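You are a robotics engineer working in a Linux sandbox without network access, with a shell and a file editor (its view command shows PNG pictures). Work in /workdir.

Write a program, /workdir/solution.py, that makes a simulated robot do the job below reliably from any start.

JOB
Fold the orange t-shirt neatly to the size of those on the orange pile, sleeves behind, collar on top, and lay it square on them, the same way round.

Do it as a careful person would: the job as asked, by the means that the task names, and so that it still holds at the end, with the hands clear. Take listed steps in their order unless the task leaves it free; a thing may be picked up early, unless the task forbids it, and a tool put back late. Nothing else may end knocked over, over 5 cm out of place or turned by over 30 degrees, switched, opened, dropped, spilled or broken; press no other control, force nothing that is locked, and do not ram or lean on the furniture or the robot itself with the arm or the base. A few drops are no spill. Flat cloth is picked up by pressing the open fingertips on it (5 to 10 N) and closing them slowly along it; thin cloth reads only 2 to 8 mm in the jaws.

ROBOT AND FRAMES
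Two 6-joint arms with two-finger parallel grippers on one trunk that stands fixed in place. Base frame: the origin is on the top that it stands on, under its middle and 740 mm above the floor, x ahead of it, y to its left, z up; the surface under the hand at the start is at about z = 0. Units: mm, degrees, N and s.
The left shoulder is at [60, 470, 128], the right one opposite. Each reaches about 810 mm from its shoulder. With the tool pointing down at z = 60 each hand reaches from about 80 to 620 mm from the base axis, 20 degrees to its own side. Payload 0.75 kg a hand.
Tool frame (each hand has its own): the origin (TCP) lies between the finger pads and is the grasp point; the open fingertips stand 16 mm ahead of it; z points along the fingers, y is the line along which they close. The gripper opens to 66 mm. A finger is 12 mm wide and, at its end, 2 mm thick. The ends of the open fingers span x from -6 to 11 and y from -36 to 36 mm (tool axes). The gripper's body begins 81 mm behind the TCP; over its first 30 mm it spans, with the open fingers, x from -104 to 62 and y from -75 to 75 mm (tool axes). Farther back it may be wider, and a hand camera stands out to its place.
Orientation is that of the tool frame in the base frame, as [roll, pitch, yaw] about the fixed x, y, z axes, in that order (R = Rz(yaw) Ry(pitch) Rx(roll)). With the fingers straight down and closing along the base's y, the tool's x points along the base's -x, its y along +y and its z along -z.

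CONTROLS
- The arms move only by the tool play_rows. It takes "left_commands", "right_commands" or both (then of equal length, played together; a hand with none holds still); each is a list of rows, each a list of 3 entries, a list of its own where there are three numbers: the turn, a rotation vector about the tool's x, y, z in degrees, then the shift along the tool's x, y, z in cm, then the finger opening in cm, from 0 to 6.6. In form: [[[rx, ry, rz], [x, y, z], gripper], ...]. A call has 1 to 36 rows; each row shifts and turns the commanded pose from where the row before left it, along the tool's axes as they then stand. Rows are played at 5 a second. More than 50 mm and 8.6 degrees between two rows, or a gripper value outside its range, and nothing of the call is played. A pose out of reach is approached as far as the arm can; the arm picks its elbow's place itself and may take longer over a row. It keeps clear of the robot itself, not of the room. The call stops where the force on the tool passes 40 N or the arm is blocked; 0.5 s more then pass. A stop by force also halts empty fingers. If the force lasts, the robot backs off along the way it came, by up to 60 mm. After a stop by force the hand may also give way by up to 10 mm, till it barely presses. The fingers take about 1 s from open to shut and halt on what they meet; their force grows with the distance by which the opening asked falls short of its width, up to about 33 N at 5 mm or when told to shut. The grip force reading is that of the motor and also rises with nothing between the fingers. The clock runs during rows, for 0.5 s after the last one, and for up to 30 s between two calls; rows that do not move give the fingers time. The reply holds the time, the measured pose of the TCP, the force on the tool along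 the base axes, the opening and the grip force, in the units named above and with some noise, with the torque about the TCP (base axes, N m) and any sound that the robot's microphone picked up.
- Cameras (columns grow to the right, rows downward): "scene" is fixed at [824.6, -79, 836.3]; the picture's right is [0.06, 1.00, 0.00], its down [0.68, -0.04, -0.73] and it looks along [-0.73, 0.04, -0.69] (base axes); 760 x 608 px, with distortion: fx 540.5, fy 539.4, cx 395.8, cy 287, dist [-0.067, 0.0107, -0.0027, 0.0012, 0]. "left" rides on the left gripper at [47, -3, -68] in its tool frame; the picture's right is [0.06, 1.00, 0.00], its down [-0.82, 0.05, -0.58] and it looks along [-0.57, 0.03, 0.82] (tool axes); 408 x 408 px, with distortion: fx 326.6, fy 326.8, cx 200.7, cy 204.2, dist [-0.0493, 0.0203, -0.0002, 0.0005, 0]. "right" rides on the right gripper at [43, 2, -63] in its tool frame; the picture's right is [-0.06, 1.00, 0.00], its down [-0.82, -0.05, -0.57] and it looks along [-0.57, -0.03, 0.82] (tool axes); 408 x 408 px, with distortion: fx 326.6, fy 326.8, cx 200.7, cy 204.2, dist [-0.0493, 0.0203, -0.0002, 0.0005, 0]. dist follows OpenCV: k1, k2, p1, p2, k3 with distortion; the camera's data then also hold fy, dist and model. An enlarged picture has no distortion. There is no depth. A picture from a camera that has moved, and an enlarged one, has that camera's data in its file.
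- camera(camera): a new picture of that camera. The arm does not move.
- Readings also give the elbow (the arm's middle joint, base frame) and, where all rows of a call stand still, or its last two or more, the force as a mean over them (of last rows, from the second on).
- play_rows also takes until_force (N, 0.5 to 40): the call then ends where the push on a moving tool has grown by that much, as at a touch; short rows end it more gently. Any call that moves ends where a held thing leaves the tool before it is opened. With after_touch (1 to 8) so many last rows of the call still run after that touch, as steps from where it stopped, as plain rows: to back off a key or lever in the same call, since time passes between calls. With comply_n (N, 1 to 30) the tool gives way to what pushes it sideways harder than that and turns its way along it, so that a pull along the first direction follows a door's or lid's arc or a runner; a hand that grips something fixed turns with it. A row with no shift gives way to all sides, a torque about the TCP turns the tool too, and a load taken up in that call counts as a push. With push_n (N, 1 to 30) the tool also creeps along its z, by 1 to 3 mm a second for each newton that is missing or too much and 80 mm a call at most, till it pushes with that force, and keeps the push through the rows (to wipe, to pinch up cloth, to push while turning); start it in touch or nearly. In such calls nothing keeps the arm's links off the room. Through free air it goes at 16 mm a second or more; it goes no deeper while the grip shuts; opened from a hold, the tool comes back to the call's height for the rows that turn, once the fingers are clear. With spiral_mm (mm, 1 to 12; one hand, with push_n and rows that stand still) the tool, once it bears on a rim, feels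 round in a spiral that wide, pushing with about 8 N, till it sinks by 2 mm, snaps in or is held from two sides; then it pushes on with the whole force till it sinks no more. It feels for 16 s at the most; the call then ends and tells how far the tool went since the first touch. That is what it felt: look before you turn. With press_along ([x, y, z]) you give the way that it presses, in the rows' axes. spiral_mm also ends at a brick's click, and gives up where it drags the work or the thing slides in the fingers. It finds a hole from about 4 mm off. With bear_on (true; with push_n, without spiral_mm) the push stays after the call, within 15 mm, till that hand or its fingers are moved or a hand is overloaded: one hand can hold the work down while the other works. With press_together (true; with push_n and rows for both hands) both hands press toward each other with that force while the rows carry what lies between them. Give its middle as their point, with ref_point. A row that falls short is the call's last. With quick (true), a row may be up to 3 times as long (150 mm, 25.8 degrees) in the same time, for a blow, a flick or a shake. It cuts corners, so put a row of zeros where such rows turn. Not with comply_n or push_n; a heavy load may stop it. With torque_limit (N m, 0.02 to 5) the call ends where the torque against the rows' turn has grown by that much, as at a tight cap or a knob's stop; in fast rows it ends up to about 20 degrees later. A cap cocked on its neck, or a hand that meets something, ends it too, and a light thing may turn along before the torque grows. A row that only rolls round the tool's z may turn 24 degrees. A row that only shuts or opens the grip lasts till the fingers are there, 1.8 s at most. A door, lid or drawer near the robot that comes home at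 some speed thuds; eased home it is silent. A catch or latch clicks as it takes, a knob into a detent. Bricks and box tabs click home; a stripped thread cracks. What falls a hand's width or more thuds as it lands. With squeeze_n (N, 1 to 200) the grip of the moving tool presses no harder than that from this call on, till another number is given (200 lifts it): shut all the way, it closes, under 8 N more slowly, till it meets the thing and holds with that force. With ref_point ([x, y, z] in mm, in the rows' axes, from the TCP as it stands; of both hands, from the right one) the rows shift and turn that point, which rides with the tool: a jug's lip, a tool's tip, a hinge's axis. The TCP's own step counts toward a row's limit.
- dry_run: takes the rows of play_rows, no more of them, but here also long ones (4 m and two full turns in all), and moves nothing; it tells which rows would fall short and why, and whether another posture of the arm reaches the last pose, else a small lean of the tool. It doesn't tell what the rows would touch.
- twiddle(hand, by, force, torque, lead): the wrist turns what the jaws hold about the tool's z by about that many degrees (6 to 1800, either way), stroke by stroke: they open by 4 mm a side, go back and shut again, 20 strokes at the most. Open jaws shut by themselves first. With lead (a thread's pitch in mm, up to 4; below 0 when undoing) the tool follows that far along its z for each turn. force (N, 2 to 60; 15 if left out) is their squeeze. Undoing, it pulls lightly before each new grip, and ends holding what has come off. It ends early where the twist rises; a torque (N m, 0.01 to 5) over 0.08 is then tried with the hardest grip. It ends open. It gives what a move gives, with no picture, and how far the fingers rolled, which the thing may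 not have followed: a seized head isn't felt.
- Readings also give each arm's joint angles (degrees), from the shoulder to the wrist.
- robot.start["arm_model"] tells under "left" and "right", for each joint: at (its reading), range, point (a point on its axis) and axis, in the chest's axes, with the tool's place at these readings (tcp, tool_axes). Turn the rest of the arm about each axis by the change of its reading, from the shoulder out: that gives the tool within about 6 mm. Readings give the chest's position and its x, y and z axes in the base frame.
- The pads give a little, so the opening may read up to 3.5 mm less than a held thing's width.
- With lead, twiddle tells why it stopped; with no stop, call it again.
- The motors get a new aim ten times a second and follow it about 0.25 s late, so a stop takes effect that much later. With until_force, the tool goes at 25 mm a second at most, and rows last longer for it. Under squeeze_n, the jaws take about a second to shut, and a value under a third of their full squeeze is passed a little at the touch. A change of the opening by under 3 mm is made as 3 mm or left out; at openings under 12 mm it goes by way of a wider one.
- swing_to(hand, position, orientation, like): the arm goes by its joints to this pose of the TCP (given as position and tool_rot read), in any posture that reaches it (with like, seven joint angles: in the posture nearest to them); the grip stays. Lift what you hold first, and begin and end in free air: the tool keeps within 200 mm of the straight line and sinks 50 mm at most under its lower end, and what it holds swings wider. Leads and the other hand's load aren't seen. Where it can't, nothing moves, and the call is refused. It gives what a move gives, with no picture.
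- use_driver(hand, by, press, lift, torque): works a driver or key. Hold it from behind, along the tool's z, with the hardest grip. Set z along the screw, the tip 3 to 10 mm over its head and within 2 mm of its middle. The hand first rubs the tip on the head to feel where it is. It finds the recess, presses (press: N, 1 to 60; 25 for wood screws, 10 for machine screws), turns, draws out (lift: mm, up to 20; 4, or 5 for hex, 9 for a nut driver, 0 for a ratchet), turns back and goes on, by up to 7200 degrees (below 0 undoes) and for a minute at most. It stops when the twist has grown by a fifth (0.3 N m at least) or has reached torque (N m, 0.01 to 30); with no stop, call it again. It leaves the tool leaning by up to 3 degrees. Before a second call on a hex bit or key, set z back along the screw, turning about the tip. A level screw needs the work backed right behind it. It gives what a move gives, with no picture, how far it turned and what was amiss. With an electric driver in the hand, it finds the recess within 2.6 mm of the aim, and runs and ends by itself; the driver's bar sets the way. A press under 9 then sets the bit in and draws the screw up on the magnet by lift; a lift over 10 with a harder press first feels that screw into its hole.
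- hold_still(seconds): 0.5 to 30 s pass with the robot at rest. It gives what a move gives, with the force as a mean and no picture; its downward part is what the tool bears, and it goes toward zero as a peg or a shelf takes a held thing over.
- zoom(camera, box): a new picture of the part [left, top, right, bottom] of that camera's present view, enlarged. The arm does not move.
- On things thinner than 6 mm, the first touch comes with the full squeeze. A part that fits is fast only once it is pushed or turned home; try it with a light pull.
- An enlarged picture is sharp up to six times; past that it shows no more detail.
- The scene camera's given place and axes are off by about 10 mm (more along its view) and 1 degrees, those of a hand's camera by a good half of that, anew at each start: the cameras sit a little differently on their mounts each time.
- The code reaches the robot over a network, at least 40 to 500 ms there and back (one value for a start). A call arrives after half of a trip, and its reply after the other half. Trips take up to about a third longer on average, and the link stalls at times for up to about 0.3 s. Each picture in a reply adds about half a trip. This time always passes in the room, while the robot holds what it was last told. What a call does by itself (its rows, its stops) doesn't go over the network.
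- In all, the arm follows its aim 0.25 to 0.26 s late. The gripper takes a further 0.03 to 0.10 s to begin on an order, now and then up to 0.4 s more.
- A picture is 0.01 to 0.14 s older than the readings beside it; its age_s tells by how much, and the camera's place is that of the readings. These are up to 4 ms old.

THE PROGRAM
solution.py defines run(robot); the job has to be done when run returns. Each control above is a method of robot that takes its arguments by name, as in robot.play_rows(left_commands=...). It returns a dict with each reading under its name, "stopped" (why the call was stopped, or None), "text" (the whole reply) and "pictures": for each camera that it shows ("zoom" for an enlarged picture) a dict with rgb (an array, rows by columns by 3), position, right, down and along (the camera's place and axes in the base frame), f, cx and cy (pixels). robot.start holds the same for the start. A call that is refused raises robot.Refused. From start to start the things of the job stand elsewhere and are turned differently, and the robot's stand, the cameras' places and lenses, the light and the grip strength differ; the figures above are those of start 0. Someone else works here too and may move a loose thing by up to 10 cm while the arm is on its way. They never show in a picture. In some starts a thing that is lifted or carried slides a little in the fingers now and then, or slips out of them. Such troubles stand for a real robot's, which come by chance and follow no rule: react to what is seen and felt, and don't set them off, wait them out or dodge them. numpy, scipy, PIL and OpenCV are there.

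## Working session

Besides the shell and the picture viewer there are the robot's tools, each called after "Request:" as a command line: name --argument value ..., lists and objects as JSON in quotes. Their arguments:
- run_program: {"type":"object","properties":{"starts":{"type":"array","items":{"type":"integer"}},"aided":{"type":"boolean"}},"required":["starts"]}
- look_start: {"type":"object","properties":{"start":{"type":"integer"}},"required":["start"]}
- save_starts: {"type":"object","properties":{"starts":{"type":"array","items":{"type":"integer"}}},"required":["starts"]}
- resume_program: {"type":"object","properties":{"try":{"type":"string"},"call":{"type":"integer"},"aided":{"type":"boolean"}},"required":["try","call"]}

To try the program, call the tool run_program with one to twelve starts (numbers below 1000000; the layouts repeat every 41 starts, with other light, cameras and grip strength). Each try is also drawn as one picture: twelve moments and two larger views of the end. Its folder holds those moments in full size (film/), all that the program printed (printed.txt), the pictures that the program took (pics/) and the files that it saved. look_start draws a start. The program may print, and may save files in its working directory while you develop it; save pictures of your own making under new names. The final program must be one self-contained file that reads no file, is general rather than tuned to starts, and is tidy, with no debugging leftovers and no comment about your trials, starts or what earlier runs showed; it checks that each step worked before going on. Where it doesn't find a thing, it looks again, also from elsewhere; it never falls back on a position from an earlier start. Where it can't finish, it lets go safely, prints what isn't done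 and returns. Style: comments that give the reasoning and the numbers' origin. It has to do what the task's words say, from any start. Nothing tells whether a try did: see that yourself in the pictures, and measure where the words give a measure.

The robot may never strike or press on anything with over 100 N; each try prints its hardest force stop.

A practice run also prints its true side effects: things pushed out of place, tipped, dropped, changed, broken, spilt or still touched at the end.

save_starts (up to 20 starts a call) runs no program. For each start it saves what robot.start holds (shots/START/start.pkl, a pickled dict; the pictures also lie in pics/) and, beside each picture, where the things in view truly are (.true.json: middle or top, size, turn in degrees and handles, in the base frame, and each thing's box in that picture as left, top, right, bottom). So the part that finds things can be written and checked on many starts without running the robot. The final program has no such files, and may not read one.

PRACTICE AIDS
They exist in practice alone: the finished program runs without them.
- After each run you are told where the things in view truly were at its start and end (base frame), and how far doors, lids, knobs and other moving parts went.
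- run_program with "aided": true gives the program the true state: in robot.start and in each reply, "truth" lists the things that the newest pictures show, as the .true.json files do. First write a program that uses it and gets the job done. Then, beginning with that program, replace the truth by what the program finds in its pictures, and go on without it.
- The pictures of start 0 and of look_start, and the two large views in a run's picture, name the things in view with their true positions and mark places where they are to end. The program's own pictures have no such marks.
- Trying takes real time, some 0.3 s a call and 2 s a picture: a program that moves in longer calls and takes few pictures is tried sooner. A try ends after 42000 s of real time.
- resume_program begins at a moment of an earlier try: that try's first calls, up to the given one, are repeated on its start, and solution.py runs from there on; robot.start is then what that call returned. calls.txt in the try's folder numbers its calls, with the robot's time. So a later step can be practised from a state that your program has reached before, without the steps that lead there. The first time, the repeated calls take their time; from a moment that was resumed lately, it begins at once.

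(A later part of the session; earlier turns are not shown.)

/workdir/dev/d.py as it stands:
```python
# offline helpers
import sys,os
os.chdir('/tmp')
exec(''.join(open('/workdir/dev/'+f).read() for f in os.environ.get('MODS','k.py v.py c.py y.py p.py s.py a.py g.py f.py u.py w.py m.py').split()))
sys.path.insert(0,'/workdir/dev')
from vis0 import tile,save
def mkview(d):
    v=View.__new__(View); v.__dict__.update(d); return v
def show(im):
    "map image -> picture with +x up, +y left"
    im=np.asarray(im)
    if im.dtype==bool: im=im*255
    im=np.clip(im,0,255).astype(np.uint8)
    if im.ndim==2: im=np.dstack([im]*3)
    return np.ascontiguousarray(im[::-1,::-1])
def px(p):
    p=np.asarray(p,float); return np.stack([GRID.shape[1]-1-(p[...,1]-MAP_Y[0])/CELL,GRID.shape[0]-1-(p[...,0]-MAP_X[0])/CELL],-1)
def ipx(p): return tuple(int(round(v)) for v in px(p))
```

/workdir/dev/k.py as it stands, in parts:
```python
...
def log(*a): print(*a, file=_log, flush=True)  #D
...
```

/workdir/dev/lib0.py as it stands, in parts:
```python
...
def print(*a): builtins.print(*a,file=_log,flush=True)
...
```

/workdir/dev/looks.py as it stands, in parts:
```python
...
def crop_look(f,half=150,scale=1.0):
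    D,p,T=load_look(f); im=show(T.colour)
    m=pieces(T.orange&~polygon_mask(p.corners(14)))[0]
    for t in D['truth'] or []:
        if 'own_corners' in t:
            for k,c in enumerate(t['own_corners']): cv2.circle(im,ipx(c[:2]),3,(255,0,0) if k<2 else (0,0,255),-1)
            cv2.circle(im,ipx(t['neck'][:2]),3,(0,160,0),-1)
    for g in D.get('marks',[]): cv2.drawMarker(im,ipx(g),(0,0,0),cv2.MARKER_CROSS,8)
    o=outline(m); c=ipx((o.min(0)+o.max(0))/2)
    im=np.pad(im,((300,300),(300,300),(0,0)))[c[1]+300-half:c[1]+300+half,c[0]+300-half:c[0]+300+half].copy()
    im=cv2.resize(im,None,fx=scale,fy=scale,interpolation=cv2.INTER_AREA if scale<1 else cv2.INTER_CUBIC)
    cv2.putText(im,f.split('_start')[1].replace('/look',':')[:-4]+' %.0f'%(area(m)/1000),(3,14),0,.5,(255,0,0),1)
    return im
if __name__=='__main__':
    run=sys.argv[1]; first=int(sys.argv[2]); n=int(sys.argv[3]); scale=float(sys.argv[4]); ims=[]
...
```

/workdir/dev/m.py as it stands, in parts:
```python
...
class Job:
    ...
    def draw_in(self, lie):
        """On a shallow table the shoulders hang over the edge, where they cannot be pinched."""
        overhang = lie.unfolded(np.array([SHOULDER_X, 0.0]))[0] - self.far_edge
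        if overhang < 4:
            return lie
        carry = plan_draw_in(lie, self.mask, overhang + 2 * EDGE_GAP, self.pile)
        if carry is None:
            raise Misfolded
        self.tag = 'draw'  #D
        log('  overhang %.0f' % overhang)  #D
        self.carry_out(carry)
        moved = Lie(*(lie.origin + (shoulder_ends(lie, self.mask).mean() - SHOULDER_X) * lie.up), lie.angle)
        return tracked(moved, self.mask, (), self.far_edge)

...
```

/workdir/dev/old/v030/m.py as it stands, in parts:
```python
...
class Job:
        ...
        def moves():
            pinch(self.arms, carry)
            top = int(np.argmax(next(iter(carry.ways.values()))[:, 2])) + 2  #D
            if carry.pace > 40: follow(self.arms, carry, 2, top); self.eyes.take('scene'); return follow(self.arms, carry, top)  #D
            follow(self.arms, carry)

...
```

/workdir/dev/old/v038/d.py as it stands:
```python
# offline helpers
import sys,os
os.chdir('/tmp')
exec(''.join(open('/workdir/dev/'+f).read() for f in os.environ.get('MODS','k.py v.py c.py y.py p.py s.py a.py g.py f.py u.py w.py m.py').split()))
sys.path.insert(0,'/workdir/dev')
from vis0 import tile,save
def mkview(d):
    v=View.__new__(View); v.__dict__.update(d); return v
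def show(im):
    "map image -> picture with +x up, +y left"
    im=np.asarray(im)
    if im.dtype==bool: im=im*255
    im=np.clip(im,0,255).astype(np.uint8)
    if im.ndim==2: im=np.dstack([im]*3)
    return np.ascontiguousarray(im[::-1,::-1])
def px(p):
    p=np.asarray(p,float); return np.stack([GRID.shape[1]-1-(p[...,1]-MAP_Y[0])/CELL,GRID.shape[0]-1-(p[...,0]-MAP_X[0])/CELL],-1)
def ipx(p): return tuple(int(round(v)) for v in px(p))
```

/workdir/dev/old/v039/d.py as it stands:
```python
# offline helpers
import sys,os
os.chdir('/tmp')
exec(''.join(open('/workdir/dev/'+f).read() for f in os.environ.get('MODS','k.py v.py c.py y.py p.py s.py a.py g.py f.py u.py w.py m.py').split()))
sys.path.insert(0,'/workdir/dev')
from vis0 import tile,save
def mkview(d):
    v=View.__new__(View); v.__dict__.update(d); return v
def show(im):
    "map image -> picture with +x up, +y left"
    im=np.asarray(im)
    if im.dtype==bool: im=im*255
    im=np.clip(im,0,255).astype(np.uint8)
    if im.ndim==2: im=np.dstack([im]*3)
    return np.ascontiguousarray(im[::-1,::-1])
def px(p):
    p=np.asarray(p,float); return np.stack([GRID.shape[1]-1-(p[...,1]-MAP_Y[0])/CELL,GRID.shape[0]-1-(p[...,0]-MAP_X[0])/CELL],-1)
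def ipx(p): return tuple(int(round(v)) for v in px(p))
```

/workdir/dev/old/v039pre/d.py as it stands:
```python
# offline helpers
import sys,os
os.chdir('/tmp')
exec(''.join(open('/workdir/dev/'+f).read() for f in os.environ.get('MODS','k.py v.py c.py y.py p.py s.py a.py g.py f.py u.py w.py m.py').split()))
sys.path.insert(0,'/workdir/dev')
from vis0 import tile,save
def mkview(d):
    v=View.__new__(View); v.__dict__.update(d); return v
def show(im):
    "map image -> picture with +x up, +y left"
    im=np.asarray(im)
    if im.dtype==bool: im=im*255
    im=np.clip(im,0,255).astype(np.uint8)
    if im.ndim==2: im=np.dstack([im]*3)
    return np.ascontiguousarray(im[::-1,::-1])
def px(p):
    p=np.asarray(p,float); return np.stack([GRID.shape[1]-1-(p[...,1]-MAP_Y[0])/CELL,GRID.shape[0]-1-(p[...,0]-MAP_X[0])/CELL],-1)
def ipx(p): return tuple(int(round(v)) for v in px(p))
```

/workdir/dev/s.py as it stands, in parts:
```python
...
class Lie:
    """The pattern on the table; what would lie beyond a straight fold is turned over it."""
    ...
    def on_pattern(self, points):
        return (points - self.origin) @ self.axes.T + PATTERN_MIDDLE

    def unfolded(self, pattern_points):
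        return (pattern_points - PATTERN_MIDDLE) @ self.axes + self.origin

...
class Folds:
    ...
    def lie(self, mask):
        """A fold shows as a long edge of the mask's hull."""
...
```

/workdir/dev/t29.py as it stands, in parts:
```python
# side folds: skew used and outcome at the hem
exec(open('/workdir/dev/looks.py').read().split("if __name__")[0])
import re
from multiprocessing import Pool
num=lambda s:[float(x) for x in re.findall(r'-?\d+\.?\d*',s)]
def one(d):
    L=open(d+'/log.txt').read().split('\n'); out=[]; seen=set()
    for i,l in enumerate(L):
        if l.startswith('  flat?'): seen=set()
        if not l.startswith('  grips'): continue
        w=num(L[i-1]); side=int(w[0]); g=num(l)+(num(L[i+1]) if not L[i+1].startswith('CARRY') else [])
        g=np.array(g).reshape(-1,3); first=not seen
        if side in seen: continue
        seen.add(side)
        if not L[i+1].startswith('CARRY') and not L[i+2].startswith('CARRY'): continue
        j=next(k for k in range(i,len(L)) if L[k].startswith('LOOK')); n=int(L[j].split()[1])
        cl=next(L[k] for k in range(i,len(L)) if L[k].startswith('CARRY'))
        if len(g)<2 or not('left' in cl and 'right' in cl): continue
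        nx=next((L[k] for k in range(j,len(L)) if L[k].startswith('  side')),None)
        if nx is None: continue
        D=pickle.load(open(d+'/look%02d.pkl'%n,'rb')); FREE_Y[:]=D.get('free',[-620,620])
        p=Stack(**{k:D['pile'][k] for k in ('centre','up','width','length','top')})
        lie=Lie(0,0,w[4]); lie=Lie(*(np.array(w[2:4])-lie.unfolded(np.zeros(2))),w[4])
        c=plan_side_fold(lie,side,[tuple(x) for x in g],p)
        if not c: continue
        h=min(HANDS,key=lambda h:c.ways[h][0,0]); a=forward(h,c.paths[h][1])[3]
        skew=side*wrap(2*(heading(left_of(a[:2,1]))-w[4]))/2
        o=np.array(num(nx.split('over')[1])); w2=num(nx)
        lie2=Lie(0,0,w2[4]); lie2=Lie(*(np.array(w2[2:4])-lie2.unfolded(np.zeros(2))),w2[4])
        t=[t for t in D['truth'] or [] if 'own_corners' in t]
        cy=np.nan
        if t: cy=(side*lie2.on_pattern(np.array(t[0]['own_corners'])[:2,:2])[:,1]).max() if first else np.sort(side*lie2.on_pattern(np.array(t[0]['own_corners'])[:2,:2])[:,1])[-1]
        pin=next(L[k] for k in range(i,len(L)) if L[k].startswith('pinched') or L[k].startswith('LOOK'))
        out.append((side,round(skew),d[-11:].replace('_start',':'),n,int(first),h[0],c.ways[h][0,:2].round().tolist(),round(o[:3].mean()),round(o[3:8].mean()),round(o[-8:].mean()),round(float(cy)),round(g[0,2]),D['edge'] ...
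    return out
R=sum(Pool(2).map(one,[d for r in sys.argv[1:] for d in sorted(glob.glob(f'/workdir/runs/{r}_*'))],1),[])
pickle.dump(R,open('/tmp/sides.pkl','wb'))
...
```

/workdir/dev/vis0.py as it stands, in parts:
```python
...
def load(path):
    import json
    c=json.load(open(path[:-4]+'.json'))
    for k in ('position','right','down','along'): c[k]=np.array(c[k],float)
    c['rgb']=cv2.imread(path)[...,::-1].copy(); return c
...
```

```bash
cd /workdir/dev; export OMP_NUM_THREADS=1; cat > t30.py <<'EOF'
# cross folds: state before, result after
exec(open('/workdir/dev/looks.py').read().split("if __name__")[0])
import re
num=lambda s:[float(x) for x in re.findall(r'-?\d+\.?\d*',s.replace('float64',''))]
A=(0,6,7,12,19,25,26,27,33,34,35,38,39); rows=[]
def mk(h,a):
    l=Lie(0,0,a); return Lie(*(np.array(h)-l.unfolded(np.zeros(2))),a)
def tips(d,n,lie):
    D=pickle.load(open(d+'/look%02d.pkl'%n,'rb')); t=[t for t in D['truth'] or [] if 'own_corners' in t]
    if not t: return ''
    c=np.array(t[0]['own_corners'])[2:]; p=lie.on_pattern(c[:,:2]); o=np.argsort(-p[:,1])
    return ' '.join('%3.0f,%4.0f,z%2.0f'%(*p[k],c[k,2]) for k in o)
for d in [d for r in sys.argv[1:] for d in sorted(glob.glob(f'/workdir/runs/{r}_*'))]:
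    s=int(d.split('start')[1]); n=0; st=None
    for l in open(d+'/log.txt'):
        if l.startswith('LOOK'): n=int(l.split()[1])
        if l.startswith('  flat?'): w=num(l); flat=(n,mk(w[1:3],w[3])); moves=[]
        if l.startswith('  side'): moves.append(num(l)[2:5])
        if l.startswith('  shoulders'): w=num(l); st=(n,w)
        if l.startswith('  folded') and st:
            f=num(l); k,w=st; st=None; lie=mk(w[2:4],w[4]); e=np.array(w[5:19]).reshape(2,7)
            rows.append(('A' if s%41 in A else 'B',f[4],'%s:%d/%d %3.0fx%3.0f st%2.0f fl%.2f | w %s ang %4.1f | flat %s | strip %s | mv %s'%(d[-11:-8].strip('/')+'',s,n,f[0],f[1],f[2],f[4],' '.join('%3.0f'%x for x in e.sum(0)[[0,2,3,4,5,6]]),w[4],tips(d,*flat),tips(d,k,lie),(np.array(moves[1])-moves[0]).round()[:2])))
for r in sorted(rows): print(r[0],r[2])
EOF
python t30.py 038 039
```

```text
A 039:48/21 197x221 st 2 fl0.41 | w 168 190 191 190 190 186 ang  6.9 | flat 310, 139,z 1 301,-204,z 1 | strip 341,  60,z17 304, -47,z22 | mv [ -4. -14.]
A 038:38/24 182x220 st 6 fl0.48 | w 184 185 184 181 189 195 ang -0.2 | flat 348, 119,z 1 335,-154,z 1 | strip 361,  74,z25 366, -52,z15 | mv [-10. -16.]
A 038:33/35 192x219 st 7 fl0.51 | w 167 192 188 185 190 196 ang  4.0 | flat 367, 143,z15 339,-144,z 1 | strip 377,   8,z15 354, -54,z14 | mv [-6.  2.]
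A 038:26/30 188x217 st 3 fl0.63 | w 141 195 192 189 193 191 ang -0.5 | flat 364, 152,z 1 341,-169,z 1 | strip 369,  71,z20 356, -37,z19 | mv [-7.  5.]
A 038:34/16 184x209 st 7 fl0.85 | w 140 181 186 190 196 198 ang  4.3 | flat 338, 179,z 1 319,-167,z 1 | strip 351,  18,z33 339, -75,z22 | mv [-12.   6.]
A 038:39/21 193x217 st14 fl0.99 | w 149 184 195 196 204 208 ang  3.1 | flat 358, 133,z18 335,-151,z 1 | strip 359,  14,z17 348, -62,z13 | mv [-10. -10.]
A 039:47/43 208x220 st 7 fl1.07 | w 155 183 186 193 192 192 ang  4.5 | flat 368, 163,z19 330,-140,z 1 | strip 363,   5,z20 337, -46,z10 | mv [-4. -2.]
A 039:47/25 209x232 st10 fl1.09 | w 183 191 191 193 199 201 ang  7.9 | flat 315, 153,z 1 322,-168,z 1 | strip 347,  80,z20 331, -42,z 9 | mv [-12. -11.]
A 039:41/25 211x232 st 6 fl1.26 | w 165 188 189 183 199 215 ang  4.8 | flat 327, 164,z 1 361,-140,z17 | strip 327,  41,z26 345, -11,z19 | mv [ -8. -10.]
A 039:47/33 212x234 st16 fl1.26 | w 161 193 192 194 193 195 ang  2.3 | flat 339, 148,z 1 346,-149,z 1 | strip 352,  59,z20 354, -46,z16 | mv [ -9. -10.]
A 039:47/16 209x226 st19 fl1.36 | w 172 198 207 208 215 221 ang  7.3 | flat 366, 133,z15 328,-142,z 1 | strip 360,  27,z15 341, -71,z17 | mv [ -7. -12.]
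A 038:26/20 218x224 st 4 fl1.53 | w 155 183 193 193 203 203 ang  0.4 | flat 317, 180,z 1 363,-175,z 1 | strip 331,  58,z33 363, -48,z20 | mv [-9.  5.]
A 038:33/16 214x237 st16 fl1.58 | w 159 184 184 186 186 184 ang  5.9 | flat 363, 145,z 1 331,-153,z 1 | strip 371,  58,z19 358, -50,z16 | mv [ -6. -10.]
A 039:41/16 225x227 st12 fl1.95 | w 173 179 192 195 202 208 ang  4.2 | flat 351, 140,z 1 316,-168,z 1 | strip 368,  56,z19 329, -64,z27 | mv [-14.   7.]
A 039:41/38 227x213 st14 fl2.06 | w 156 181 183 194 205 199 ang 12.0 | flat 307, 115,z 1 308,-190,z 1 | strip 329,  97,z18 319, -43,z26 | mv [-6. -3.]
B 038:28/9 184x228 st 2 fl0.17 | w 183 181 178 179 183 185 ang  2.6 | flat 313, 186,z 1 317,-166,z 1 | strip 329,  37,z12 326, -49,z21 | mv [-10.   2.]
B 039:42/26 186x223 st 3 fl0.21 | w 175 195 194 187 190 190 ang  3.0 | flat 289, 175,z 1 303,-147,z 1 | strip 309,  50,z21 311, -71,z33 | mv [ -8. -12.]
B 039:55/47 192x231 st 3 fl0.33 | w 187 193 187 185 189 199 ang  2.7 | flat 326, 167,z 1 311,-167,z 1 | strip 369,  39,z28 341, -57,z21 | mv [-0.  8.]
B 039:45/16 177x213 st 3 fl0.34 | w 160 179 179 181 190 183 ang  1.5 | flat 297, 177,z 1 300,-156,z 1 | strip 316,  64,z12 319, -60,z27 | mv [-9.  8.]
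B 038:29/9 189x223 st 4 fl0.37 | w 161 191 189 187 190 192 ang  2.9 | flat 345, 148,z 1 286,-175,z 1 | strip 347,  41,z14 299, -46,z27 | mv [-10.  -7.]
B 039:44/9 194x223 st 4 fl0.40 | w 172 191 187 187 193 197 ang  1.1 | flat 328, 165,z 1 324,-176,z 1 | strip 333,  45,z28 338, -47,z18 | mv [-11.  -3.]
B 039:46/13 190x223 st 5 fl0.43 | w 167 187 187 187 191 193 ang  0.4 | flat 314, 161,z 1 340,-153,z 1 | strip 333,  52,z10 349, -58,z17 | mv [-6. -6.]
B 039:49/16 194x219 st 7 fl0.51 | w 188 196 202 201 199 195 ang  4.5 | flat 360, 171,z13 296,-176,z 1 | strip 353,   3,z18 292, -36,z36 | mv [ 0. -1.]
B 039:43/19 189x218 st 3 fl0.59 | w 151 174 180 186 193 198 ang  9.9 | flat 377, 123,z13 316,-169,z 1 | strip 361,  43,z 5 332, -37,z14 | mv [-8.  2.]
B 038:36/20 185x215 st 9 fl0.66 | w 159 179 179 183 187 192 ang  0.9 | flat 303, 165,z 1 310,-149,z 1 | strip 335,  81,z28 321, -62,z21 | mv [-8. -7.]
B 038:31/25 183x218 st 9 fl0.72 | w 137 173 175 185 183 166 ang -1.0 | flat 338, 241,z 7 292,-145,z 1 | strip 349, -14,z29 302, -70,z25 | mv [-1. -6.]
B 038:23/14 190x214 st 4 fl0.76 | w 183 189 185 183 189 188 ang  1.2 | flat 313, 170,z 1 280,-189,z 1 | strip 337,  69,z25 308, -63,z31 | mv [-3.  2.]
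B 038:36/13 203x211 st 9 fl1.00 | w 153 178 180 181 187 191 ang  8.8 | flat 320, 147,z 1 309,-165,z 1 | strip 359,  72,z20 322, -51,z16 | mv [-9.  4.]
B 039:71/34 211x211 st13 fl1.24 | w 176 196 196 193 196 201 ang -6.1 | flat 333, 241,z-2 353,-173,z 1 | strip 341, -26,z10 357, -50,z22 | mv [0. 1.]
B 039:71/18 216x225 st 7 fl1.50 | w   0 198 199 196 191 197 ang -0.2 | flat 331, 186,z-6 345,-123,z13 | strip 348,  32,z38 325, -18,z20 | mv [ 0. 16.]
```

```bash
cd /workdir; ls dev; wc -l dev/*.py | tail -50
```

```text
a.py
after.sh
big.py
brief.py
build.sh
c.py
d.py
dry.pkl
e10.py
e11.py
e11lib.py
e12.py
e12lib.py
e13.py
e14.py
e15.py
e16.py
e17.py
e18.py
e19.py
e20.py
e21.py
e22.py
e23.py
e24.py
e8.py
e8lib.py
e9.py
ed.py
f.py
fake.py
fin.py
fits.py
g.py
k.py
lay.pkl
lay.py
layouts.py
lib0.py
looks.py
m.py
old
p.py
peeks.py
pushes.py
r.py
res.sh
s.py
sc.py
sn.py
t10.py
t11.py
t12.py
t13.py
t14.py
t15.py
t16.py
t17.py
t18.py
t19.py
t20.py
t21.py
t22.py
t23.py
t24.py
t25.py
t26.py
t27.py
t28.py
t29.py
t30.py
t7.py
t8.py
t9.py
tr.py
tr2.py
u.py
v.py
vis0.py
w.py
y.py
z.py
    21 dev/fake.py
    13 dev/fin.py
    23 dev/fits.py
   199 dev/g.py
   324 dev/k.py
    17 dev/lay.py
     8 dev/layouts.py
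    96 dev/lib0.py
    28 dev/looks.py
   498 dev/m.py
   143 dev/p.py
     8 dev/peeks.py
    21 dev/pushes.py
    22 dev/r.py
   107 dev/s.py
    11 dev/sc.py
     5 dev/sn.py
    28 dev/t10.py
     3 dev/t11.py
    22 dev/t12.py
    23 dev/t13.py
    15 dev/t14.py
    16 dev/t15.py
    40 dev/t16.py
    18 dev/t17.py
    21 dev/t18.py
    18 dev/t19.py
    16 dev/t20.py
    12 dev/t21.py
    10 dev/t22.py
    17 dev/t23.py
    12 dev/t24.py
    10 dev/t25.py
    22 dev/t26.py
     8 dev/t27.py
    15 dev/t28.py
    43 dev/t29.py
    23 dev/t30.py
    13 dev/t7.py
    22 dev/t8.py
     4 dev/t9.py
    19 dev/tr.py
    18 dev/tr2.py
   146 dev/u.py
   199 dev/v.py
    35 dev/vis0.py
   102 dev/w.py
   110 dev/y.py
   290 dev/z.py
  4326 total
```

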